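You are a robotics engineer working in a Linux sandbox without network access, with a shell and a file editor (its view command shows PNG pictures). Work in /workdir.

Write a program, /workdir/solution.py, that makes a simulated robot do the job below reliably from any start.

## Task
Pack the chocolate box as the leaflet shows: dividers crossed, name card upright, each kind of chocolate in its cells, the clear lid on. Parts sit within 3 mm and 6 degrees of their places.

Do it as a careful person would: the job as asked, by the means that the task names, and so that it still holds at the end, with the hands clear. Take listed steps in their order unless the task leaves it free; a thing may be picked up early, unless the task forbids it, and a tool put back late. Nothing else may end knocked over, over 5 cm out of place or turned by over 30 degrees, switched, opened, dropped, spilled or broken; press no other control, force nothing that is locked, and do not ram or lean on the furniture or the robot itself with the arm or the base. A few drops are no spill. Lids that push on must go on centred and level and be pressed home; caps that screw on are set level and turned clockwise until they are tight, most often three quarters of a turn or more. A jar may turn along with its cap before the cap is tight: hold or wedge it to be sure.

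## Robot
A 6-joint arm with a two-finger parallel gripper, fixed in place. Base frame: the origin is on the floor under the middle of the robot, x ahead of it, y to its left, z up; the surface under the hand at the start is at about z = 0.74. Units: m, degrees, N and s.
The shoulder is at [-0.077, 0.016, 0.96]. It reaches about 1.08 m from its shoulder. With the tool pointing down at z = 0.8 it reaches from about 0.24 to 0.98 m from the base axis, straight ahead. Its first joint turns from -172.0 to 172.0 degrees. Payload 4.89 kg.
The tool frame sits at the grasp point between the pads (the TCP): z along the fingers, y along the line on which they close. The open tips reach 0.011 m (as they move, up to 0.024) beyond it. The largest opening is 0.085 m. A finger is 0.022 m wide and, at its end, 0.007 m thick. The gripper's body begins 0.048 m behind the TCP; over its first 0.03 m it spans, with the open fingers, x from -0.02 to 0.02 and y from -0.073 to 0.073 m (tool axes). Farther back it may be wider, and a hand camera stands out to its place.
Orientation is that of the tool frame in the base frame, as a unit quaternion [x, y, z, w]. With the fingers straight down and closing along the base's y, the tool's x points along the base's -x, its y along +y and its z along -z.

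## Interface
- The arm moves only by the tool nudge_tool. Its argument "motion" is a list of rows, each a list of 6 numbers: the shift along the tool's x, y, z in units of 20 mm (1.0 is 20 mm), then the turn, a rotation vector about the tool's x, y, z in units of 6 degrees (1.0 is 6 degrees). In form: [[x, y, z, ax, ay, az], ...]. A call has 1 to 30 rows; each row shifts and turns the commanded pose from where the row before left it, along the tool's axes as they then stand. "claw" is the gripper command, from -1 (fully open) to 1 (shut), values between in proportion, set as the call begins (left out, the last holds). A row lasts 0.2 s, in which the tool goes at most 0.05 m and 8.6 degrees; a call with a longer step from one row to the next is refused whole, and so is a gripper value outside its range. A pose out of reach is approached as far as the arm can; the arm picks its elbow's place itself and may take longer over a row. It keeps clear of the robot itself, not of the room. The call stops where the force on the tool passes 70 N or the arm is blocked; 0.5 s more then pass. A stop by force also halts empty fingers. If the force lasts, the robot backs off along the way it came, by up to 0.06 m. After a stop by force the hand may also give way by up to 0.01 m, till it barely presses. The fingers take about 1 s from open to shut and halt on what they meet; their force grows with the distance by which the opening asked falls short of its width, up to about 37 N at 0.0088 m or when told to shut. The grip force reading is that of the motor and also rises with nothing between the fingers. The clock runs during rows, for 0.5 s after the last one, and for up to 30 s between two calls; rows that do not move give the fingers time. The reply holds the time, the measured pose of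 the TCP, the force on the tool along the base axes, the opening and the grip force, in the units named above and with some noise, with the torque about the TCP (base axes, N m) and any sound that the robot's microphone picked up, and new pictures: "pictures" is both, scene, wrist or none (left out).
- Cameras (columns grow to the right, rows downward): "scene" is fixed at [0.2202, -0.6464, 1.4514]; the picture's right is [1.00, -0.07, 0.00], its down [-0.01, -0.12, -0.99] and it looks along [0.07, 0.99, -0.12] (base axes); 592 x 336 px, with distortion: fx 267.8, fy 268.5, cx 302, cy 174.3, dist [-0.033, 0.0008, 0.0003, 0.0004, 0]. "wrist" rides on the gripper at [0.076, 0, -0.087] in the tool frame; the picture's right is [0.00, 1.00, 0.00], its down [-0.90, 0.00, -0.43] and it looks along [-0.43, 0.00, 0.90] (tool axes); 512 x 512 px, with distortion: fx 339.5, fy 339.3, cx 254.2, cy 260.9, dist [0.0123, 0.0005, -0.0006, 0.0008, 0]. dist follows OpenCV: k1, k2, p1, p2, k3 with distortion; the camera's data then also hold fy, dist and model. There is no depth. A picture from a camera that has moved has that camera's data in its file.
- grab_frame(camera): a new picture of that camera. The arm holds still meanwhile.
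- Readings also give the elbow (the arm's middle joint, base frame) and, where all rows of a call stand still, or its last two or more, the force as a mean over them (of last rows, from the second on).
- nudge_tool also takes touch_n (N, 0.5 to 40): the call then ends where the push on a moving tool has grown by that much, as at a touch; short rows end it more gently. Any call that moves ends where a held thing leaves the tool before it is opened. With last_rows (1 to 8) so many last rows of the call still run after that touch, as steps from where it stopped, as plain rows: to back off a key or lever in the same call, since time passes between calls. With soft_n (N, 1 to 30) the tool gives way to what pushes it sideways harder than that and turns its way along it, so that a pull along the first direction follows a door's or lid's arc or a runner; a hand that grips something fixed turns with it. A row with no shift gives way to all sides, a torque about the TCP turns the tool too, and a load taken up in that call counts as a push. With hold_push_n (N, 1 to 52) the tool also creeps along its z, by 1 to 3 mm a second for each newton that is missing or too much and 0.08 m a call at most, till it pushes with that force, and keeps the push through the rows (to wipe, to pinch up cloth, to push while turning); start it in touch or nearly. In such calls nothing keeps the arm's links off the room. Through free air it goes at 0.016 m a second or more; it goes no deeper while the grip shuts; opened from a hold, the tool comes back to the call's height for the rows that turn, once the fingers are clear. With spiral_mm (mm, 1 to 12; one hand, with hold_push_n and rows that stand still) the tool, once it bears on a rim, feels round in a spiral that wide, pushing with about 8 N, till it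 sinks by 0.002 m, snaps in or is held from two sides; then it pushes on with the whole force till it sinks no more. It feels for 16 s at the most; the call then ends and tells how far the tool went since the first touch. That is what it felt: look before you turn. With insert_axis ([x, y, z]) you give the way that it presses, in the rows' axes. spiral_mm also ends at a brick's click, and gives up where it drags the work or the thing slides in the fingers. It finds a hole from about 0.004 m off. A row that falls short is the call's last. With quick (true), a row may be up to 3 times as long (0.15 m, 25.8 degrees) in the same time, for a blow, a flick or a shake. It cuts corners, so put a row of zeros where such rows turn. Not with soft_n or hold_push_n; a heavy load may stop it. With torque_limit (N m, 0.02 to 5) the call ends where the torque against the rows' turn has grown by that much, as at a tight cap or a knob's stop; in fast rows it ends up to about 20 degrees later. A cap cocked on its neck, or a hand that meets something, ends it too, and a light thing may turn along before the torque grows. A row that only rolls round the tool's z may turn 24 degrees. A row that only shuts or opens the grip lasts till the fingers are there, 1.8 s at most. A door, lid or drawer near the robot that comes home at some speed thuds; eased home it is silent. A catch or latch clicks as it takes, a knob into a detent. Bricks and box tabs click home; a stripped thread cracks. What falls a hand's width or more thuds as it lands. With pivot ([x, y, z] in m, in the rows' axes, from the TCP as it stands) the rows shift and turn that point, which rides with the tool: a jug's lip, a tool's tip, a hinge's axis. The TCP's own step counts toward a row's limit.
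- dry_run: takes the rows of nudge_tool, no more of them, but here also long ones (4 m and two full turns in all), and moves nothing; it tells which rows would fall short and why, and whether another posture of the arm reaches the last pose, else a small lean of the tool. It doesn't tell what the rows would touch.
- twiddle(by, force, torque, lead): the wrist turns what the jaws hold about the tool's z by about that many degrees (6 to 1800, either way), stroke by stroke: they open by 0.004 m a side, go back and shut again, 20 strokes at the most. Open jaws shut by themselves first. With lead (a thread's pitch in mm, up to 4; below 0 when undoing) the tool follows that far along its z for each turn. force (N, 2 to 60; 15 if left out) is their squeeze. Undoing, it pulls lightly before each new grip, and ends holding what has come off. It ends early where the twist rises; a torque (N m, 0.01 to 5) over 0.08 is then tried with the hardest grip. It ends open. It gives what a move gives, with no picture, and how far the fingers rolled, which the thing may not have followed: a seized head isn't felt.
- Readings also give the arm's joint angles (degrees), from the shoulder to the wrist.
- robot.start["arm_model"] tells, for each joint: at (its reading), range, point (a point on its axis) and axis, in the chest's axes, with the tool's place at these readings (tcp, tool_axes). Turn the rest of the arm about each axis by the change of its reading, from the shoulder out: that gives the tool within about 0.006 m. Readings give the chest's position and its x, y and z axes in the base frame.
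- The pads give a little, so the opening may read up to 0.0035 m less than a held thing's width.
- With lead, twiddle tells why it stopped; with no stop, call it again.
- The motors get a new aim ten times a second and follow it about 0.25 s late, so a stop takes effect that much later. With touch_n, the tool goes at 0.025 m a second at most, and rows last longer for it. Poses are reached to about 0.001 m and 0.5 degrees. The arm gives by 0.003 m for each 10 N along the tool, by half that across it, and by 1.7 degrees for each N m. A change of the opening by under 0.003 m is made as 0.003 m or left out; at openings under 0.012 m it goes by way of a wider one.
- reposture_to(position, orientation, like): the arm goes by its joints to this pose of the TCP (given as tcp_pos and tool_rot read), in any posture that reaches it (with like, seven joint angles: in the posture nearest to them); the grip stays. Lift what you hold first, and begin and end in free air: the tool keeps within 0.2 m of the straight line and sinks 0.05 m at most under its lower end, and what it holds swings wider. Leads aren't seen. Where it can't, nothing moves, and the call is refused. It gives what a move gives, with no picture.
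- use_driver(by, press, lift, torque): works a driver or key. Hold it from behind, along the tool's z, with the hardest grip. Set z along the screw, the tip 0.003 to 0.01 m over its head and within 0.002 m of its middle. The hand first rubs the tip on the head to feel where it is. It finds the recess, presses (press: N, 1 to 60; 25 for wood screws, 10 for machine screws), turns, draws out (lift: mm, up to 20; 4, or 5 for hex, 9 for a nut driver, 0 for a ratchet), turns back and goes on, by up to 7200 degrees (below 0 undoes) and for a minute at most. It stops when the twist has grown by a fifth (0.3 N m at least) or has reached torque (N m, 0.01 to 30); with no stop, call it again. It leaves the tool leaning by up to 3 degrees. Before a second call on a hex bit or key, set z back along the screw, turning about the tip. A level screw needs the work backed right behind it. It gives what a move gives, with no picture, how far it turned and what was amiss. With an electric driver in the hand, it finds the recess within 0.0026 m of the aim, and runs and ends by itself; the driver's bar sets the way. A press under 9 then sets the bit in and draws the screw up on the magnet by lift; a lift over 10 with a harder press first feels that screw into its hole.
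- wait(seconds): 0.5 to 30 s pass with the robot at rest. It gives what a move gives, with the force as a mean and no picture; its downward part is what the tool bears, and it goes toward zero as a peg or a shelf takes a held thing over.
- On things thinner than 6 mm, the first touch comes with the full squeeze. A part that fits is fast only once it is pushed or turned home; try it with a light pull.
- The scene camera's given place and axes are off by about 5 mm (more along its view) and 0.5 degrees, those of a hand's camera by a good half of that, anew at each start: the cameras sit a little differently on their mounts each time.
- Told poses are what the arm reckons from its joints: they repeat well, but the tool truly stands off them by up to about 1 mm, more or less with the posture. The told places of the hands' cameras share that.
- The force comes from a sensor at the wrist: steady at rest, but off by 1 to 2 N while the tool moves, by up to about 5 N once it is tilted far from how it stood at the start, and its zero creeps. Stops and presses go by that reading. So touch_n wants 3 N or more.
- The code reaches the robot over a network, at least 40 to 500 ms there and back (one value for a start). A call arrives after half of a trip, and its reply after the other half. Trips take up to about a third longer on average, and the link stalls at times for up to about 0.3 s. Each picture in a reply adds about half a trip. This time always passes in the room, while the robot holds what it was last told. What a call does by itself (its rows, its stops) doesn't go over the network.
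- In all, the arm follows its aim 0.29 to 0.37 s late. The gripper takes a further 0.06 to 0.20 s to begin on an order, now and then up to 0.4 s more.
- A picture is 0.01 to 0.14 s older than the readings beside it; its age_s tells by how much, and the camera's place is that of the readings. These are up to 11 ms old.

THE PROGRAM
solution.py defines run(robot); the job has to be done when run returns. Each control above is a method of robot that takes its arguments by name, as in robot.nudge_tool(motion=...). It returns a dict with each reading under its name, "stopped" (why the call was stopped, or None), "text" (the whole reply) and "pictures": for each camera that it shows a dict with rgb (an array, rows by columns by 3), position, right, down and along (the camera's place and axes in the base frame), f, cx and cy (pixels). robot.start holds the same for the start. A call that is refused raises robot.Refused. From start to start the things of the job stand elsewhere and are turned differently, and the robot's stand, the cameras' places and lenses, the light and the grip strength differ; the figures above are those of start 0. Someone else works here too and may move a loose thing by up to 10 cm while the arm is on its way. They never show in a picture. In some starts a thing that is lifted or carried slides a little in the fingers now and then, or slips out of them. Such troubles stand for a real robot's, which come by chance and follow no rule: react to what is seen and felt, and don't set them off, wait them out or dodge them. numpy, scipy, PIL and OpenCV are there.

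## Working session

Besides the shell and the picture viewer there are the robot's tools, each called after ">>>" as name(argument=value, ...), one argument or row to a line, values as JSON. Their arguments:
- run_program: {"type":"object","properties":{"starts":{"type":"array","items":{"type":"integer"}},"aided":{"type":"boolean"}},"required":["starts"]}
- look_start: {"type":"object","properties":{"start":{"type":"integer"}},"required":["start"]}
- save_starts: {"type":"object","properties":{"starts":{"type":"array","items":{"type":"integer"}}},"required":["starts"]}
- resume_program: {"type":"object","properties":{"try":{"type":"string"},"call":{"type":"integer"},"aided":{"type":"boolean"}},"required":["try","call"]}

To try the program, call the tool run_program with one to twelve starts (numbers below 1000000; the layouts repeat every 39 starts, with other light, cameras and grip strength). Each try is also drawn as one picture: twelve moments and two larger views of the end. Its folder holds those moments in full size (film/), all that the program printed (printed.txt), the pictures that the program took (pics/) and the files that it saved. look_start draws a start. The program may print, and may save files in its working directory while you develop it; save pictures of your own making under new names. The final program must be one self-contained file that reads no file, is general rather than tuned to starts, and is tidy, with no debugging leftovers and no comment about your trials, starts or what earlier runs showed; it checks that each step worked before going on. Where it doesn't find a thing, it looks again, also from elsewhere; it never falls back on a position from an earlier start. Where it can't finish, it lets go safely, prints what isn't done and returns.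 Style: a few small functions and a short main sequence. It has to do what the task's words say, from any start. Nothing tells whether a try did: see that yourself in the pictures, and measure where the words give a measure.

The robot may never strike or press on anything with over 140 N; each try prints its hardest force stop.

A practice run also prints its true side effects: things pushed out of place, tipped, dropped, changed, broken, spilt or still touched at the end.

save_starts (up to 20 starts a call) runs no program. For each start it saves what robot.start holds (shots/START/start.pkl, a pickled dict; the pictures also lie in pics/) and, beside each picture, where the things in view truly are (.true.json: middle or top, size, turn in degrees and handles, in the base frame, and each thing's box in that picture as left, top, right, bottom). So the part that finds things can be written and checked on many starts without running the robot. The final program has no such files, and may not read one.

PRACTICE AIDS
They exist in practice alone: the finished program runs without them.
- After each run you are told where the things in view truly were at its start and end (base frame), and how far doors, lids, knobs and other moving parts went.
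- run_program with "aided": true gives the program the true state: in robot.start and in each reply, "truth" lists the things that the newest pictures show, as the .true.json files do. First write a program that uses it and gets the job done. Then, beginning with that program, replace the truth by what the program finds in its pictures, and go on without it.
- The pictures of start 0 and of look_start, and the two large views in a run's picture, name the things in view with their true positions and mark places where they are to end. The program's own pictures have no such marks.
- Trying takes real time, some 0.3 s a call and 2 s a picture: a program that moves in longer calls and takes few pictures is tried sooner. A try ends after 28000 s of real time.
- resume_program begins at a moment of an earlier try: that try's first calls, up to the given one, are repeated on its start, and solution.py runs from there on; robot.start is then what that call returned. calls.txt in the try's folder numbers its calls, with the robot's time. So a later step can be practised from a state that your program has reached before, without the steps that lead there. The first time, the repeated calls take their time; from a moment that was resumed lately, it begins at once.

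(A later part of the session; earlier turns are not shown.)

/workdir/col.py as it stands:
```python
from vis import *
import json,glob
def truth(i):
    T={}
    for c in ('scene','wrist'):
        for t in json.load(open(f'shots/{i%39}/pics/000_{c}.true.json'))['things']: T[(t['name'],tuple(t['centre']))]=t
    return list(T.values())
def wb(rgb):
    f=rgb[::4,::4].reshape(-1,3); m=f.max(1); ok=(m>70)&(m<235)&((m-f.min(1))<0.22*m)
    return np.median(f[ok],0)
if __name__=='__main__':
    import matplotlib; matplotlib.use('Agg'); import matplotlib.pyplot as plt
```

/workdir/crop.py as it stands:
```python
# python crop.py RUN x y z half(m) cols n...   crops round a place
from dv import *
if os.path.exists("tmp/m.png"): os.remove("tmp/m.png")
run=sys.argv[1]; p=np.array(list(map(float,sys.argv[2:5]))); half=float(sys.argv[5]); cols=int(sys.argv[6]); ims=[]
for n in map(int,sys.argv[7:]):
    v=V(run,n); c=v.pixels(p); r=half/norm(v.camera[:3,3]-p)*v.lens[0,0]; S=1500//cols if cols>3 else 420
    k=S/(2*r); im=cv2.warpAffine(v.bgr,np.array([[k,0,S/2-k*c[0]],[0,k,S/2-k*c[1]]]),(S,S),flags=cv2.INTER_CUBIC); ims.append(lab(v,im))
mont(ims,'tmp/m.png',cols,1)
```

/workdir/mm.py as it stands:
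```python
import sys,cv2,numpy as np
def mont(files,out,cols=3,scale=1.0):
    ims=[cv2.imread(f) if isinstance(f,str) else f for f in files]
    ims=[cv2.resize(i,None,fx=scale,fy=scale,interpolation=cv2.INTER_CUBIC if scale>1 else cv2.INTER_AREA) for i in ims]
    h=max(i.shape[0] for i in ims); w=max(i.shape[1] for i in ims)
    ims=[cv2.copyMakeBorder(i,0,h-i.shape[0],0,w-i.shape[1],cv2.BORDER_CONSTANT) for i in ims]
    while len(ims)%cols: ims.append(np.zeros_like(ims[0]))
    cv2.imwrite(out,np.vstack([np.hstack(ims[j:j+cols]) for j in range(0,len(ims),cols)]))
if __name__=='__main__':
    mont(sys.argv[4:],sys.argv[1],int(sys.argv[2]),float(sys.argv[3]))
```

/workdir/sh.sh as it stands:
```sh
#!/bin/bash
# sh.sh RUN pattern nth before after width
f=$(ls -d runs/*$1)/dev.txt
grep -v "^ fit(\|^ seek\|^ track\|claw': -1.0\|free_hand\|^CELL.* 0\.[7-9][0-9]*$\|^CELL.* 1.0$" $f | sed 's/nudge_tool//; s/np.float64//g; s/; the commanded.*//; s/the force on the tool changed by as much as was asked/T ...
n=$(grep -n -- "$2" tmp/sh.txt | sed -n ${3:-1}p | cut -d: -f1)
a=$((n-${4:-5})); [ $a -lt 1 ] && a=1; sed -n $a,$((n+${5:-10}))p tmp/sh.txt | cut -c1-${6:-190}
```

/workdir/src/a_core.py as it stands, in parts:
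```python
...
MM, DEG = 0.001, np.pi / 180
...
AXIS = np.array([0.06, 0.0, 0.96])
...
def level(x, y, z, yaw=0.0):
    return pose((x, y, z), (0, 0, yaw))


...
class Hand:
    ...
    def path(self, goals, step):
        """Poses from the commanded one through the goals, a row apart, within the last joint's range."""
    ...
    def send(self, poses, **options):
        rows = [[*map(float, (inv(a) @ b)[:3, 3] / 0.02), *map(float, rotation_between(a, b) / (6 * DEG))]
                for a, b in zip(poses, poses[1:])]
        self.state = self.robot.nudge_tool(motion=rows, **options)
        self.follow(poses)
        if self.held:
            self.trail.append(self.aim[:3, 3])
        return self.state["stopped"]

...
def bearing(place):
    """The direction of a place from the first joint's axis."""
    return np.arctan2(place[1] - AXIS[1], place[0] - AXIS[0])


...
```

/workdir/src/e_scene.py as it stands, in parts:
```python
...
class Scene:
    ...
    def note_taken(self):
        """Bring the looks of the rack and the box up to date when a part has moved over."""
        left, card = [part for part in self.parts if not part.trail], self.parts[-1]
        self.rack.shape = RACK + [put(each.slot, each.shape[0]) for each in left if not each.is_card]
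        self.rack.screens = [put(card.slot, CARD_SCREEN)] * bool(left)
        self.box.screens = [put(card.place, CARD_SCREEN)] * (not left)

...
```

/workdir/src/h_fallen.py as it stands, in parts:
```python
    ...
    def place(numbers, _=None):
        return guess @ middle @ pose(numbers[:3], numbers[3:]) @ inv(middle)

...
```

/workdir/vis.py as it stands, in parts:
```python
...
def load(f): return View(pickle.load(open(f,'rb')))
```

```bash
cd /workdir && sed -n 365,500p runs/029_start110/dev.txt | grep -v "^ fit(\|^ seek\|^ track\|claw': -1.0\|free_hand" | sed 's/nudge_tool//; s/np.float64//g; s/; the commanded.*//; s/the force on the tool changed by as much as was asked/TOUCH/; s/ STOP None \[\]//' | cut -c1-170
```

```text
 plan_direct(., ., [453.1, 551.2, 750.1] yaw -0.00 tilt 0.0) -> (([453.1, 551.2, 782.4] yaw -135.00 tilt 180.0, [0.0, 0.0, 32.4] yaw 180.00 tilt 180.0), 6.9833) [0.4s]
   #332  {'claw': 0.195} tcp [0.4429, 0.5472, 0.8196] F [0.1, -0.2, 0.7] w 0.0348 g 0.2
  look #335 by pick_chocolate t=758.2
   #337  {'touch_n': 4} tcp [0.4533, 0.5515, 0.7824] F [-0.1, 0.0, 1.8] w 0.0348 g 0.1
 lower(., [453.4, 551.1, 782.4] yaw -135.00 tilt 180.0) -> -0.0000 [0.0s]
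   #338  {'claw': 1.0} tcp [0.4532, 0.5515, 0.7825] F [0.1, -0.1, 2.0] w 0.0264 g 40.3
 pick_chocolate(., ., pink chocolate, [453.1, 551.2, 750.1] yaw -0.00 tilt 0.0, [453.1, 551.2, 782.4] yaw -135.00 tilt 180.0, [0.0, 0.0, 32.4] yaw 180.00 tilt 180.0) -> [
DROP at [365.8, 618.4, 854.9] yaw -100.55 tilt 180.0
   #342  {'claw': 0.096} tcp [0.3659, 0.6184, 0.8547] F [0.0, -0.7, 1.1] w 0.0388 g 0.0
   #343  {'claw': 1.0} tcp [0.3659, 0.6184, 0.8547] F [0.2, -0.6, 1.1] w 0.0 g 31.9
 set_in_cell TROUBLE it slipped out of the fingers
  look #348 by look_at t=783.9
CELL dark chocolate [-60.0, 36.0] [-0.6, -0.0] 0.95
CELL white chocolate [-20.0, 36.0] [-0.4, 0.4] 0.78
CELL milk chocolate [20.0, 36.0] [-1.1, 0.0] 0.92
 review(., .) -> . [0.2s]
STRAY pink chocolate 0.85 [51.5, 41.3, 24.0]
  look #350 by look_at t=789.5
  look #352 by look_at t=795.5
  look #354 by look_at t=800.9
  look #356 by look_at t=806.4
 middle_of((., ., .), ., [0.3401, 0.6372, 0.764]) -> [0.3416, 0.6417, 0.758] [0.2s]
   #357  {'claw': 0.129} tcp [0.3277, 0.6431, 0.8466] F [-0.4, -0.4, 1.2] w 0.0372 g 0.1
   #360  {'touch_n': 4} tcp [0.3421, 0.6417, 0.786] F [-0.4, 0.2, 0.8] w 0.0372 g 0.0
 lower(., [341.6, 641.7, 786.4] yaw 180.00 tilt 180.0) -> -0.0004 [0.0s]
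   #361  {'claw': 1.0} tcp [0.342, 0.642, 0.788] F [-0.1, 0.7, 4.6] w 0.0288 g 39.2
 lift_out TROUBLE it slipped out of the fingers
  look #369 by look_at t=844.2
CELL dark chocolate [-60.0, 36.0] [-1.3, -0.8] 1.0
CELL white chocolate [-20.0, 36.0] [-1.7, 3.3] 0.89
CELL milk chocolate [20.0, 36.0] [-1.6, 5.4] 0.92
  look #371 by look_at t=848.3
CELL white chocolate [-20.0, 36.0] [-1.6, 2.6] 0.78
  look #373 by look_at t=853.0
CELL white chocolate [-20.0, 36.0] [-1.4, 3.2] 0.8
  look #375 by look_at t=857.7
CELL milk chocolate [20.0, 36.0] [-1.4, 5.1] 0.79
  look #377 by look_at t=862.3
CELL milk chocolate [20.0, 36.0] [-1.5, 5.2] 0.74
 review(., .) -> . [1.0s]
STRAY pink chocolate 1.0 [60.5, 32.7, 24.0]
  look #379 by look_at t=868.2
  look #381 by look_at t=874.3
  look #383 by look_at t=879.6
  look #385 by look_at t=885.0
 middle_of((., ., .), ., [0.3506, 0.6204, 0.764]) -> [0.3491, 0.6204, 0.762] [0.3s]
   #386  {'claw': 0.129} tcp [0.3386, 0.6269, 0.847] F [0.1, 0.3, 0.8] w 0.0372 g 0.0
   #389  {'touch_n': 4} tcp [0.3499, 0.6207, 0.7866] F [0.3, -0.3, 0.9] w 0.0372 g 0.2
 lower(., [349.1, 620.4, 786.4] yaw -105.00 tilt 180.0) -> 0.0002 [0.0s]
   #390  {'claw': 1.0} tcp [0.3497, 0.6206, 0.7877] F [0.7, 0.0, 2.7] w 0.0224 g 40.3
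   #394  {'touch_n': 4} tcp [0.3335, 0.3701, 0.8143] F [-0.5, -0.3, 3.7] w 0.022 g 39.4 STOP stopped in row 2: TOUCH
 lower(., [332.5, 369.5, 767.4] yaw -105.00 tilt 180.0) -> 0.0469 [0.0s]
   #395  {'claw': 0.271} tcp [0.3328, 0.3701, 0.8134] F [0.0, 0.2, 1.3] w 0.0308 g 0.1
 lift_out(., ., pink chocolate, [0.3506, 0.6204, 0.764]) -> None [1.2s]
  look #401 by look_at t=920.1
CELL dark chocolate [-60.0, 36.0] [-1.7, -0.6] 0.95
 review(., .) -> . [0.2s]
STRAY white chocolate 0.86 [-23.5, 35.8, 24.0]
  look #403 by look_at t=926.6
  look #405 by look_at t=933.2
  look #407 by look_at t=938.6
  look #409 by look_at t=944.0
 middle_of((., ., .), ., [0.2671, 0.6179, 0.764]) -> [0.2686, 0.6224, 0.756] [0.3s]
   #410  {'claw': 0.129} tcp [0.2534, 0.6224, 0.8468] F [-0.4, -0.4, 1.4] w 0.0372 g 0.1
   #413  {'touch_n': 4} tcp [0.2686, 0.6223, 0.7858] F [-0.7, -0.4, 1.0] w 0.0372 g 0.1
 lower(., [268.6, 622.4, 786.4] yaw -75.00 tilt 180.0) -> -0.0006 [0.0s]
   #414  {'claw': 1.0} tcp [0.2686, 0.6223, 0.7861] F [-0.4, -0.2, 1.3] w 0.0256 g 39.8
   #418  {'touch_n': 4} tcp [0.6613, 0.339, 0.7811] F [-0.3, -0.1, 0.9] w 0.0256 g 39.6 STOP stopped in row 19: TOUCH
 lower(., [662.5, 339.5, 773.4] yaw -75.00 tilt 180.0) -> 0.0077 [0.0s]
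   #419  {'claw': 0.186} tcp [0.6612, 0.339, 0.7811] F [-0.4, 0.0, 0.4] w 0.0348 g 0.1
 lift_out(., ., white chocolate, [0.2671, 0.6179, 0.764]) -> None [1.3s]
  look #425 by look_at t=985.2
CELL dark chocolate [-60.0, 36.0] [-1.6, -0.9] 0.85
 review(., .) -> . [0.2s]
STRAY milk chocolate 0.61 [18.8, 38.7, 24.0]
  look #427 by look_at t=991.1
  look #429 by look_at t=997.3
  look #431 by look_at t=1002.7
  look #433 by look_at t=1008.1
 middle_of((., ., .), ., [0.3093, 0.6238, 0.764]) -> [0.3093, 0.6268, 0.762] [0.3s]
   #434  {'claw': 0.129} tcp [0.2966, 0.6291, 0.847] F [0.1, -0.4, 1.4] w 0.0368 g 0.1
   #437  {'touch_n': 4} tcp [0.3094, 0.6264, 0.7868] F [0.1, -0.6, 1.2] w 0.0368 g 0.0
 lower(., [309.3, 626.8, 786.4] yaw -90.00 tilt 180.0) -> 0.0004 [0.0s]
   #438  {'claw': 1.0} tcp [0.3093, 0.6268, 0.7909] F [-0.4, 0.1, 2.6] w 0.0 g 29.8 STOP stopped in row 1: the held thing left the tool
   #440  {'claw': 0.812} tcp [0.3092, 0.6267, 0.7913] F [-0.5, -0.3, 2.3] w 0.008 g 0.0
 lift_out TROUBLE the milk chocolate is not between the fingers
  look #446 by look_at t=1036.0
CELL dark chocolate [-60.0, 36.0] [-1.6, -0.8] 0.95
 review(., .) -> . [0.2s]
STRAY milk chocolate 0.58 [22.8, 38.5, 24.0]
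  look #448 by look_at t=1042.1
  look #450 by look_at t=1048.2
  look #452 by look_at t=1053.7
  look #454 by look_at t=1059.2
 middle_of((., ., .), ., [0.3134, 0.6237, 0.764]) -> [0.3134, 0.6267, 0.764] [0.3s]
   #455  {'claw': 0.129} tcp [0.3002, 0.6292, 0.8471] F [0.2, -0.8, 0.9] w 0.0376 g 0.0
   #458  {'touch_n': 4} tcp [0.3134, 0.6269, 0.7858] F [-0.2, -1.2, 1.2] w 0.0376 g 0.0
 lower(., [313.4, 626.7, 786.4] yaw -90.00 tilt 180.0) -> -0.0006 [0.0s]
   #459  {'claw': 1.0} tcp [0.3134, 0.6269, 0.7861] F [-0.4, -1.1, 2.2] w 0.0248 g 39.6
   #463  {'touch_n': 4} tcp [0.5328, 0.3102, 0.7811] F [-0.4, -0.8, 1.1] w 0.0244 g 39.7 STOP stopped in row 14: TOUCH
 lower(., [532.5, 309.5, 765.4] yaw -90.00 tilt 180.0) -> 0.0157 [0.0s]
   #464  {'claw': 0.214} tcp [0.5328, 0.3102, 0.7811] F [-1.0, -0.8, 0.5] w 0.0332 g 0.0
 lift_out(., ., milk chocolate, [0.3134, 0.6237, 0.764]) -> None [1.2s]
  look #470 by look_at t=1098.9
CELL dark chocolate [-60.0, 36.0] [-1.7, -1.1] 1.0
 review(., .) -> . [0.2s]
STRAY milk chocolate 0.1 [36.9, 38.5, 24.0]
  look #472 by look_at t=1106.2
  look #474 by look_at t=1111.2
 inspect TROUBLE no white chocolate is where one seemed to be
  look #477 by look_at t=1119.9
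```

```bash
cd /workdir && python crop.py 029_start110 0.33 0.62 0.76 0.10 3 348 352 369 381 385 401
```

```text
(no output)
```

View /workdir/tmp/m.png

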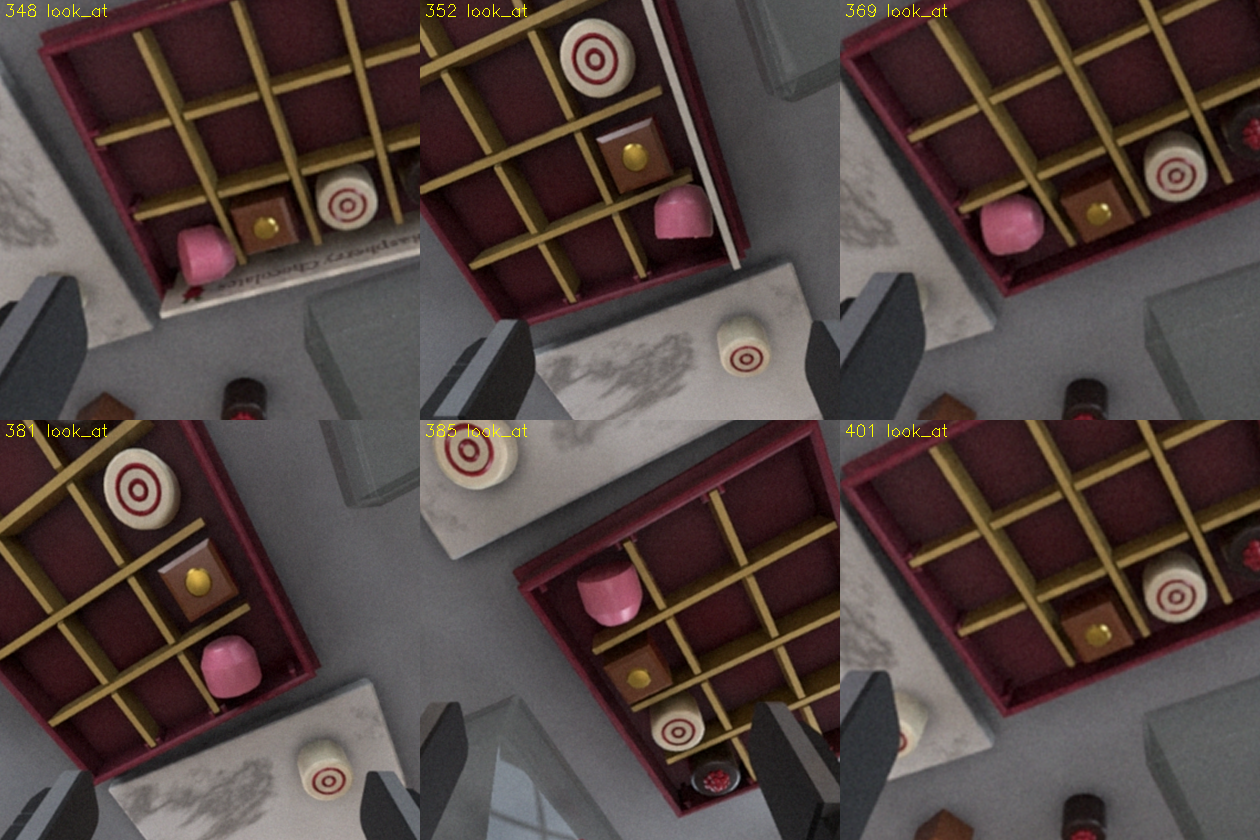

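```bash
cd /workdir && sed -n 620,660p runs/029_start120/dev.txt | grep -v "^ fit(\|^ track\|claw': -1.0\|free_hand" | cut -c1-170; ./sh.sh 029_start120 "box is not to be seen" 1 25 30 200
```

```text
  look #541 by pick_chocolate t=1026.2
   #543 nudge_tool {'touch_n': 4} tcp [0.4177, 0.2784, 0.7772] F [0.2, 0.1, -0.6] w 0.0336 g 0.1 STOP None []
 lower(., [417.2, 278.4, 777.2] yaw -165.00 tilt 180.0) -> -0.0000 [0.0s]
   #544 nudge_tool {'claw': 1.0} tcp [0.4177, 0.2784, 0.7773] F [0.3, 0.3, -0.4] w 0.026 g 21.9 STOP None []
 pick_chocolate(., ., white chocolate, [417.5, 278.2, 740.3] yaw 0.00 tilt 0.0, [417.5, 278.2, 777.2] yaw -165.00 tilt 180.0, [0.0, 0.0, 36.9] yaw 180.00 tilt 180.0) -> [
DROP at [408.6, 344.2, 855.0] yaw -154.87 tilt 180.0
   #548 nudge_tool {'claw': 0.106} tcp [0.4086, 0.344, 0.8552] F [1.0, 0.3, -0.3] w 0.038 g 0.0 STOP None []
   #549 nudge_tool {'claw': 1.0} tcp [0.4086, 0.344, 0.8552] F [1.3, 0.2, -0.3] w 0.0 g 17.5 STOP None []
 set_in_cell TROUBLE it slipped out of the fingers
  look #555 by look_at t=1048.1
 seek(., box [407.7, 521.0, 740.0] yaw -44.63 tilt 0.0) -> . [0.1s]
CELL dark chocolate [-60.0, 36.0] [-0.8, 0.3] 1.0
CELL white chocolate [-20.0, 36.0] [0.1, -0.1] 0.71
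CELL milk chocolate [20.0, 36.0] [-1.7, 0.4] 0.92
CELL pink chocolate [60.0, 36.0] [1.5, -0.8] 0.77
CELL milk chocolate [-60.0, -4.0] [-1.0, -0.4] 0.93
CELL dark chocolate [-20.0, -4.0] [-0.4, -0.5] 1.0
CELL dark chocolate [20.0, -4.0] [-0.6, 0.3] 0.95
CELL milk chocolate [60.0, -4.0] [-0.5, -1.1] 0.87
CELL pink chocolate [-60.0, -44.0] [-1.2, 0.7] 0.88
CELL milk chocolate [-20.0, -44.0] [-0.8, 0.0] 1.0
 review(., .) -> . [0.3s]
STRAY pink chocolate 0.1 [-90.2, -65.2, 24.0]
  look #557 by survey t=1053.2
  look #559 by survey t=1056.7
  look #561 by survey t=1060.4
  look #563 by survey t=1064.2
  look #565 by survey t=1068.1
  look #567 by survey t=1072.2
  look #569 by look_at t=1082.6
  look #571 by look_at t=1086.7
 lie_of((., .), white chocolate, [0.4057, 0.341, 0.757]) -> ([408.0, 343.9, 740.8] yaw -0.00 tilt 0.0, 1.2000) [0.1s]
 inspect(., ., .) -> [408.0, 343.9, 740.8] yaw -0.00 tilt 0.0 [0.4s]
 plan_direct(., ., [408.0, 343.9, 740.8] yaw -0.00 tilt 0.0) -> (([408.0, 343.9, 777.6] yaw -150.00 tilt 180.0, [0.0, 0.0, 36.9] yaw 180.00 tilt 180.0), 6.9892) [0.3s]
   #572 nudge_tool {'claw': 0.2} tcp [0.397, 0.3398, 0.82] F [0.9, 0.4, -0.8] w 0.0336 g 0.1 STOP None []
  look #575 by pick_chocolate t=1093.5
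   #577 nudge_tool {'touch_n': 4} tcp [0.4078, 0.3436, 0.7771] F [0.2, 0.3, 0.2] w 0.0336 g 0.0 STOP None []
 lower(., [407.9, 343.6, 777.6] yaw -150.00 tilt 180.0) -> -0.0005 [0.0s]
CELL white chocolate [-20.0, 36.0] [0.0, -0.1] 0.69
 review(., .) -> .
STRAY pink chocolate 0.1 [-90.2, -65.2, 24.0]
look #676 #678 #680 #682 #684 #686 #689
CELL white chocolate [-20.0, 36.0] [0.1, -0.2] 0.69
CELL pink chocolate [60.0, 36.0] [1.6, -1.0] 0.66
 review(., .) -> .
STRAY pink chocolate 0.1 [-89.5, -65.9, 24.0]
look #691 #693 #695 #697 #699 #701 #704
CELL pink chocolate [60.0, 36.0] [1.4, -0.8] 0.66
 review(., .) -> .
STRAY pink chocolate 0.11 [-90.2, -65.2, 24.0]
look #706 #708 #710 #712 #714 #716 #718 #720
 inspect TROUBLE no dark chocolate is where one seemed to be
look #723
CELL pink chocolate [60.0, 36.0] [1.6, -1.2] 0.66
 review(., .) -> .
STRAY pink chocolate 0.1 [-90.2, -65.2, 24.0]
look #725 #727 #729 #731 #733 #735 #738
CELL pink chocolate [60.0, 36.0] [1.6, -0.9] 0.69
 review(., .) -> .
STRAY pink chocolate 0.1 [-90.2, -65.2, 24.0]
look #740 #742 #744 #746 #748 #750 #753 #755
 inspect TROUBLE no dark chocolate is where one seemed to be
look #759 #761 #763 #765 #768 #770 #772 #774 #776 #778
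 review TROUBLE the box is not to be seen
   #780  {} tcp [0.1065, 0.1129, 1.1211] F [1.3, -0.1, -1.2] w 0.0853 g 0.1 STOP stopped in row 6: the arm was blocked (arm near the robot's body)
 review TROUBLE stopped in row 6: the arm was blocked (arm near the robot's body)
look #783 #785 #787 #789 #792 #794 #796 #798 #801 #804
 review TROUBLE the box is not to be seen
look #808 #810 #813 #818 #823 #826 #831 #835 #840
 review TROUBLE the box is not where it seemed to be
look #843 #845 #847 #849 #851 #853 #855 #857 #859
CELL milk chocolate [20.0, 36.0] [0.0, 0.0] 0.0
CELL pink chocolate [60.0, 36.0] [1.3, -1.0] 0.67
look #861
 review(., .) -> .
STRAY dark chocolate 0.15 [3.3, -51.6, 24.0]
look #863 #865 #867 #869 #871 #873 #876
CELL milk chocolate [20.0, 36.0] [0.0, 0.0] 0.0
look #878
 review(., .) -> .
STRAY dark chocolate 0.16 [4.0, -49.5, 24.0]
look #880 #882 #884 #886 #888 #890 #893
CELL milk chocolate [20.0, 36.0] [0.0, 0.0] 0.0
CELL pink chocolate [60.0, 36.0] [1.2, -0.8] 0.67
look #895
 review(., .) -> .
STRAY dark chocolate 0.14 [39.8, 43.6, 24.0]
look #897 #899 #901 #903 #905 #907 #910
CELL milk chocolate [20.0, 36.0] [0.0, 0.0] 0.0
CELL pink chocolate [60.0, 36.0] [1.5, -1.0] 0.63
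look #912
 review(., .) -> .
STRAY dark chocolate 0.15 [2.6, -48.1, 24.0]
look #914 #916 #918 #920 #922 #924 #927
```

```bash
cd /workdir && python dv.py 029_start120 4 0.72 555 738 753 755 759 761 763 765 778 783 843 859
```

```text
(no output)
```

View /workdir/tmp/m.png

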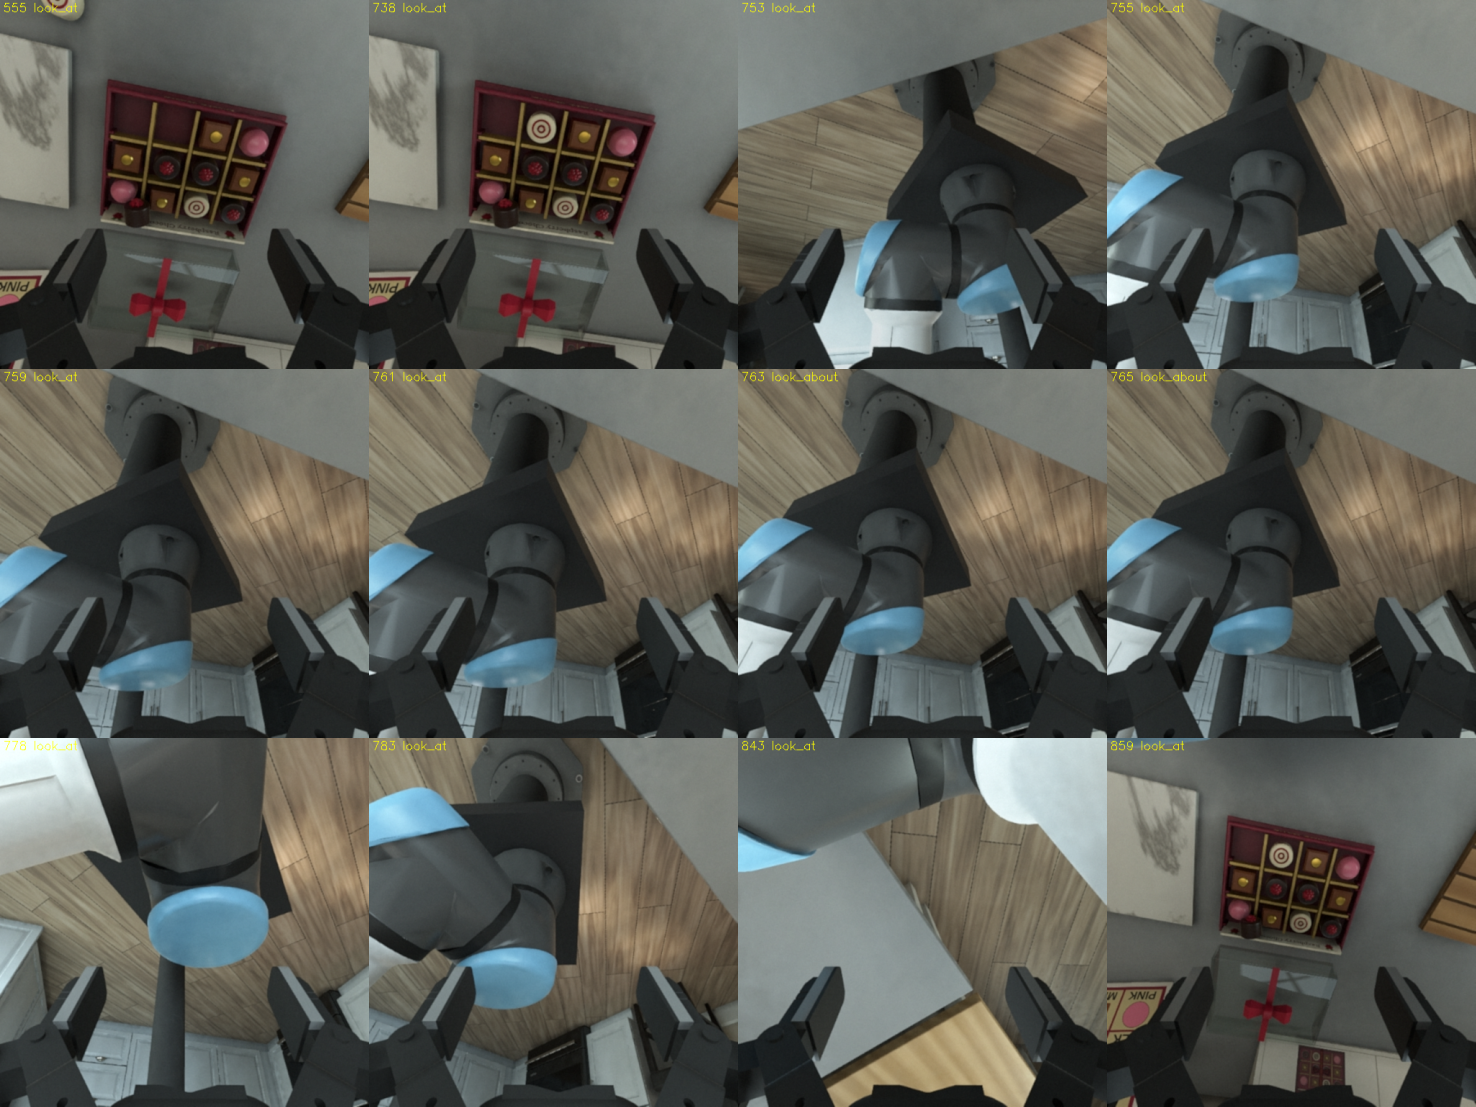

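```bash
cd /workdir && ./sh.sh 029_start120 "DROP" 2 4 22 200; grep -n "look #759" -B6 -A25 runs/029_start120/dev.txt | cut -c1-220
```

```text
   #361  {'touch_n': 4} tcp [0.6201, 0.5128, 0.7776] F [0.3, -0.4, -0.5] w 0.034 g 0.1
 lower(., [619.7, 512.8, 777.4] yaw -150.00 tilt 180.0) -> 0.0002
   #362  {'claw': 1.0} tcp [0.6201, 0.5128, 0.7777] F [0.3, -0.4, -0.1] w 0.026 g 22.4
 pick_chocolate(., ., dark chocolate, [620.0, 512.8, 740.5] yaw 0.00 tilt 0.0, [620.0, 512.8, 777.4] yaw -150.00 tilt 180.0, [0.0, 0.0, 36.9] yaw 180.00 tilt 180.0) -> [0.3, 0.0, 37.2] yaw 180.00 tilt
DROP at [489.0, 523.9, 855.0] yaw -141.28 tilt 180.0
   #366  {'claw': 0.106} tcp [0.4888, 0.5241, 0.8548] F [0.8, -0.2, -0.1] w 0.038 g 0.0
   #367  {'claw': 1.0} tcp [0.4888, 0.524, 0.8552] F [0.4, -0.2, 0.0] w 0.0 g 17.7
 set_in_cell TROUBLE it slipped out of the fingers
look #373
CELL white chocolate [-20.0, 36.0] [0.1, -0.1] 0.69
 review(., .) -> .
STRAY pink chocolate 0.11 [-89.5, -65.9, 24.0]
look #375 #377
 lie_of((., .), dark chocolate, [0.3256, 0.6012, 0.757]) -> ([325.6, 606.5, 740.1] yaw -0.00 tilt 0.0, 1.1322)
 inspect(., ., .) -> [325.6, 606.5, 740.1] yaw -0.00 tilt 0.0
 plan_direct(., ., [325.6, 606.5, 740.1] yaw -0.00 tilt 0.0) -> (([325.6, 606.5, 776.9] yaw -120.00 tilt 180.0, [0.0, 0.0, 36.9] yaw 180.00 tilt 180.0), 6.9535)
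   #378  {'claw': 0.205} tcp [0.3165, 0.5987, 0.8204] F [0.7, -0.4, 0.4] w 0.0344 g 0.1
look #381
   #383  {'touch_n': 4} tcp [0.3256, 0.6065, 0.7768] F [0.7, -0.2, 0.3] w 0.0344 g 0.0
 lower(., [325.6, 606.1, 776.9] yaw -120.00 tilt 180.0) -> -0.0001
   #384  {'claw': 1.0} tcp [0.3256, 0.6065, 0.777] F [0.7, 0.1, 0.4] w 0.026 g 21.5
 pick_chocolate(., ., dark chocolate, [325.6, 606.5, 740.1] yaw -0.00 tilt 0.0, [325.6, 606.5, 776.9] yaw -120.00 tilt 180.0, [0.0, 0.0, 36.9] yaw 180.00 tilt 180.0) -> [0.3, 0.0, 36.9] yaw 180.00 til
look #388
   #390  {'touch_n': 4} tcp [0.39, 0.5318, 0.7865] F [0.5, -0.7, -0.8] w 0.026 g 21.4
 lower(., [390.3, 532.2, 787.7] yaw -134.68 tilt 180.0) -> -0.0012
   #391  {'claw': 0.271} tcp [0.39, 0.5318, 0.7866] F [0.7, -0.8, -0.6] w 0.0309 g 0.0
 set_in_cell(., ., ., [0.3, 0.0, 36.9] yaw 180.00 tilt 180.0) -> None
907-  look #748 by survey t=1479.5
908-  look #750 by survey t=1483.6
909-  look #753 by look_at t=1497.2
910-  look #755 by look_at t=1500.5
911- inspect TROUBLE no dark chocolate is where one seemed to be
912- free_hand(.) -> None [0.0s]
913:  look #759 by look_at t=1504.7
914- fit(box [407.7, 520.8, 740.0] yaw -44.63 tilt 0.0, (.), [407.7, 520.8, 740.0] yaw -44.63 tilt 0.0, 0.0030, (12, 6, 3, 3)) -> ([407.7, 520.8, 740.0] yaw -44.63 tilt 0.0, 0.0000) [0.0s]
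915- fit(box [407.7, 520.8, 740.0] yaw -44.63 tilt 0.0, (.), [-509.9, -410.2, 740.0] yaw -134.63 tilt 0.0) -> ([-509.9, -410.2, 740.0] yaw -134.63 tilt 0.0, 0.0000) [0.0s]
916-  look #761 by look_at t=1507.5
917- fit(box [407.7, 520.8, 740.0] yaw -44.63 tilt 0.0, (.), [407.7, 520.8, 740.0] yaw -44.63 tilt 0.0, 0.0030, (12, 6, 3, 3)) -> ([407.7, 520.8, 740.0] yaw -44.63 tilt 0.0, 0.0000) [0.0s]
918- fit(box [407.7, 520.8, 740.0] yaw -44.63 tilt 0.0, (.), [-503.7, -445.2, 740.0] yaw -134.63 tilt 0.0) -> ([-503.7, -445.2, 740.0] yaw -134.63 tilt 0.0, 0.0000) [0.0s]
919-  look #763 by look_about t=1510.5
920- fit(box [407.7, 520.8, 740.0] yaw -44.63 tilt 0.0, (.), [-519.0, -477.1, 740.0] yaw -134.63 tilt 0.0) -> ([-519.0, -477.1, 740.0] yaw -134.63 tilt 0.0, 0.0000) [0.0s]
921-  look #765 by look_about t=1513.1
922- fit(box [407.7, 520.8, 740.0] yaw -44.63 tilt 0.0, (.), [-519.0, -477.1, 740.0] yaw -134.63 tilt 0.0) -> ([-519.0, -477.1, 740.0] yaw -134.63 tilt 0.0, 0.0000) [0.0s]
923-  look #768 by look_about t=1516.8
924- fit(box [407.7, 520.8, 740.0] yaw -44.63 tilt 0.0, (.), [-519.0, -477.1, 740.0] yaw -134.63 tilt 0.0) -> ([-519.0, -477.1, 740.0] yaw -134.63 tilt 0.0, 0.0000) [0.0s]
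925-  look #770 by look_about t=1519.6
926- fit(box [407.7, 520.8, 740.0] yaw -44.63 tilt 0.0, (.), [-519.0, -477.1, 740.0] yaw -134.63 tilt 0.0) -> ([-519.0, -477.1, 740.0] yaw -134.63 tilt 0.0, 0.0000) [0.0s]
927-  look #772 by look_about t=1522.2
928- fit(box [407.7, 520.8, 740.0] yaw -44.63 tilt 0.0, (.), [-519.0, -477.1, 740.0] yaw -134.63 tilt 0.0) -> ([-519.0, -477.1, 740.0] yaw -134.63 tilt 0.0, 0.0000) [0.0s]
929-  look #774 by look_at t=1526.2
930- fit(box [407.7, 520.8, 740.0] yaw -44.63 tilt 0.0, (.), [407.7, 520.8, 740.0] yaw -44.63 tilt 0.0, 0.0030, (12, 6, 3, 3)) -> ([407.7, 520.8, 740.0] yaw -44.63 tilt 0.0, 0.0000) [0.0s]
931- fit(box [407.7, 520.8, 740.0] yaw -44.63 tilt 0.0, (.), [-417.3, -236.9, 740.0] yaw -119.63 tilt 0.0) -> ([-417.3, -236.9, 740.0] yaw -119.63 tilt 0.0, 0.0000) [0.0s]
932-  look #776 by look_at t=1529.0
933- fit(box [407.7, 520.8, 740.0] yaw -44.63 tilt 0.0, (.), [407.7, 520.8, 740.0] yaw -44.63 tilt 0.0, 0.0030, (12, 6, 3, 3)) -> ([407.7, 520.8, 740.0] yaw -44.63 tilt 0.0, 0.0000) [0.0s]
934- fit(box [407.7, 520.8, 740.0] yaw -44.63 tilt 0.0, (.), [-419.2, -233.6, 740.0] yaw -124.63 tilt 0.0) -> ([-419.2, -233.6, 740.0] yaw -124.63 tilt 0.0, 0.0000) [0.0s]
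935-  look #778 by look_at t=1531.8
936- fit(box [407.7, 520.8, 740.0] yaw -44.63 tilt 0.0, (.), [407.7, 520.8, 740.0] yaw -44.63 tilt 0.0, 0.0030, (12, 6, 3, 3)) -> ([407.7, 520.8, 740.0] yaw -44.63 tilt 0.0, 0.0000) [0.0s]
937- fit(box [407.7, 520.8, 740.0] yaw -44.63 tilt 0.0, (.), [-423.7, -234.4, 740.0] yaw -124.63 tilt 0.0) -> ([-423.7, -234.4, 740.0] yaw -124.63 tilt 0.0, 0.0000) [0.0s]
938- seek TROUBLE the box is not to be seen
```

```bash
cd /workdir && cat > tmp/rng.py <<'E'
from dv import *
import json
R=[]
for d in sorted(glob.glob('shots/*')):
    T=[]
    for f in glob.glob(d+'/pics/*.true.json'):
        j=json.load(open(f)); T+= j if isinstance(j,list) else j.get('things',[])
    if not T: continue
    if not R: print(T[0])
    for t in T:
        p=np.array(t.get('middle') or t.get('top')); R.append((t['name'],norm((p-AXIS)[:2]),bearing(p)/DEG))
import collections
G=collections.defaultdict(list)
for n,r,b in R: G[''.join(c for c in n if not c.isdigit())].append((r,b))
for n,v in G.items(): v=np.array(v); print(n,len(v),v.min(0).round(2),v.max(0).round(2))
E
PYTHONPATH=. python tmp/rng.py
cat > tmp/rev.py <<'E'
from dv import *
import re
def reviews(run):
    """(view number, box pose, filled cells, old stray) for each review of a run"""
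    L=open(run+'/dev.txt').read().splitlines(); out=[]; last=None; cur=None
    for l in L:
        m=re.match(r'  look #(\d+)',l)
        if m: last=int(m[1])
        m=re.match(r' seek\(\., box \[(.*?)\] yaw (\S+)',l)
        if m: cur=dict(n=last,box=level(*np.array(eval(m[1]))/1000,float(m[2])*DEG),cells={})
        m=re.match(r'CELL \w+ chocolate \[(.*?)\] \[(.*?)\] (\S+)',l)
        if m and cur: k=eval(m[1]); cur['cells'][k]=cur['cells'].get(k,False) or (float(m[3])>.55 and norm(eval(m[2]))<2.4)
        m=re.match(r'STRAY (\w+) chocolate (\S+) \[(.*?)\]',l)
        if m and cur: cur['old']=(m[1],float(m[2]),eval(m[3])); out.append(cur); cur=None
    return out
def scene_of(r):
    s=Scene(np.zeros(3)); s.box.pose=r['box']
    for p in s.parts: p.fitted=True; p.trail=[0]
    s.note_taken()
    for c in s.cells: c.filled=r['cells'].get(tuple(np.round(c.place[:2,3]*1000,1)),False)
    return s
if __name__=='__main__':
    A=[]
    for run in sorted(glob.glob('runs/0[12]*')):
        if os.path.exists(run+'/dev.txt') and os.path.exists(run+'/meta.pkl'):
            R=reviews(run); A+=[(run,r) for r in R]
    print(len(A), sorted({a[0][5:8] for a in A}), sum(r['old'][1]>.35 for _,r in A))
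    pickle.dump(A,open('tmp/rev.pkl','wb'))
E
PYTHONPATH=. python tmp/rev.py
```

```text
Traceback (most recent call last):
  File "/workdir/tmp/rng.py", line 1, in <module>
    from dv import *
  File "/workdir/dv.py", line 1, in <module>
    import pickle,numpy as np,cv2,time,glob,sys,os
ModuleNotFoundError: No module named 'cv2'
Traceback (most recent call last):
  File "/workdir/tmp/rev.py", line 1, in <module>
    from dv import *
  File "/workdir/dv.py", line 1, in <module>
    import pickle,numpy as np,cv2,time,glob,sys,os
ModuleNotFoundError: No module named 'cv2'
```

```bash
cd /workdir && export PYTHONPATH=$PYTHONPATH:. && python tmp/rng.py; python tmp/rev.py
```

```text
{'name': 'chocolate box', 'centre': [0.394, 0.652, 0.751], 'size': [0.177, 0.145, 0.023], 'yaw': -10.0, 'tilt': 0, 'foot_top_z': [0.74, 0.763], 'box': [301, 382, 400, 478]}
186 ['029'] 75Traceback (most recent call last):
  File "/workdir/tmp/rng.py", line 11, in <module>
    p=np.array(t.get('middle') or t.get('top')); R.append((t['name'],norm((p-AXIS)[:2]),bearing(p)/DEG))
                                                                           ~^~~~~
TypeError: unsupported operand type(s) for -: 'NoneType' and 'float'
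```

```bash
cd /workdir && export PYTHONPATH=$PYTHONPATH:. && sed -i "s/t.get('middle') or t.get('top')/t.get('centre') or t.get('top')/" tmp/rng.py && python tmp/rng.py; ls runs | cut -c1-3 | uniq -c | tr '\n' ' '; grep -m3 "STRAY\|^CELL" runs/020*/dev.txt | head; grep -c "^ seek" runs/020*/dev.txt; grep -m2 -B8 STRAY runs/020_start100/dev.txt runs/020*/dev.txt | head -30 | cut -c1-200
```

```text
{'name': 'chocolate box', 'centre': [0.394, 0.652, 0.751], 'size': [0.177, 0.145, 0.023], 'yaw': -10.0, 'tilt': 0, 'foot_top_z': [0.74, 0.763], 'box': [301, 382, 400, 478]}
chocolate box 78 [0.54 1.67] [ 0.75 72.95]
long divider 156 [ 0.44 17.81] [ 0.82 96.25]
short divider 234 [ 0.5  17.06] [ 0.9  94.74]
name card 78 [ 0.6  15.62] [ 0.93 92.87]
dark chocolate 302 [  0.45 -29.69] [ 1.04 80.73]
milk chocolate 306 [  0.37 -32.62] [ 1.03 78.49]
pink chocolate 86 [  0.46 -16.78] [ 0.98 71.38]
white chocolate 6 [ 0.74 36.81] [ 0.85 45.57]
clear lid 2 [ 0.87 64.58] [ 0.87 64.58]
      1 002       1 004       1 005       1 006      12 007       6 008       4 009       6 010       1 011       4 012       4 013       1 014       1 015      12 016      12 017       1 018       3 019      12 020       6 021       1 022       1 023       1 024       6 025       6 026       6 027      10 028       6 029 runs/020_start100/dev.txt:CELL dark chocolate [-60.0, 36.0] [-0.7, 3.7] 0.21
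runs/020_start100/dev.txt:CELL dark chocolate [-60.0, 36.0] [-0.5, -0.1] 1.0
runs/020_start100/dev.txt:CELL dark chocolate [-60.0, 36.0] [-0.5, -0.1] 1.0
runs/020_start103/dev.txt:CELL dark chocolate [-60.0, 36.0] [-0.2, 4.0] 0.2
runs/020_start103/dev.txt:CELL dark chocolate [-60.0, 36.0] [0.3, 0.6] 1.0
runs/020_start103/dev.txt:CELL dark chocolate [-60.0, 36.0] [0.3, 0.6] 1.0
runs/020_start117/dev.txt:CELL dark chocolate [-60.0, 36.0] [-0.2, 4.7] 0.2
runs/020_start117/dev.txt:CELL dark chocolate [-60.0, 36.0] [-0.1, 0.2] 0.85
runs/020_start117/dev.txt:CELL dark chocolate [-60.0, 36.0] [-0.1, 0.2] 0.85
runs/020_start118/dev.txt:CELL dark chocolate [-60.0, 36.0] [0.0, 0.0] 0.0
runs/020_start100/dev.txt:30
runs/020_start103/dev.txt:30
runs/020_start117/dev.txt:30
runs/020_start118/dev.txt:30
runs/020_start119/dev.txt:31
runs/020_start120/dev.txt:54
runs/020_start121/dev.txt:35
runs/020_start122/dev.txt:30
runs/020_start123/dev.txt:30
runs/020_start124/dev.txt:30
runs/020_start125/dev.txt:30
runs/020_start126/dev.txt:30
```

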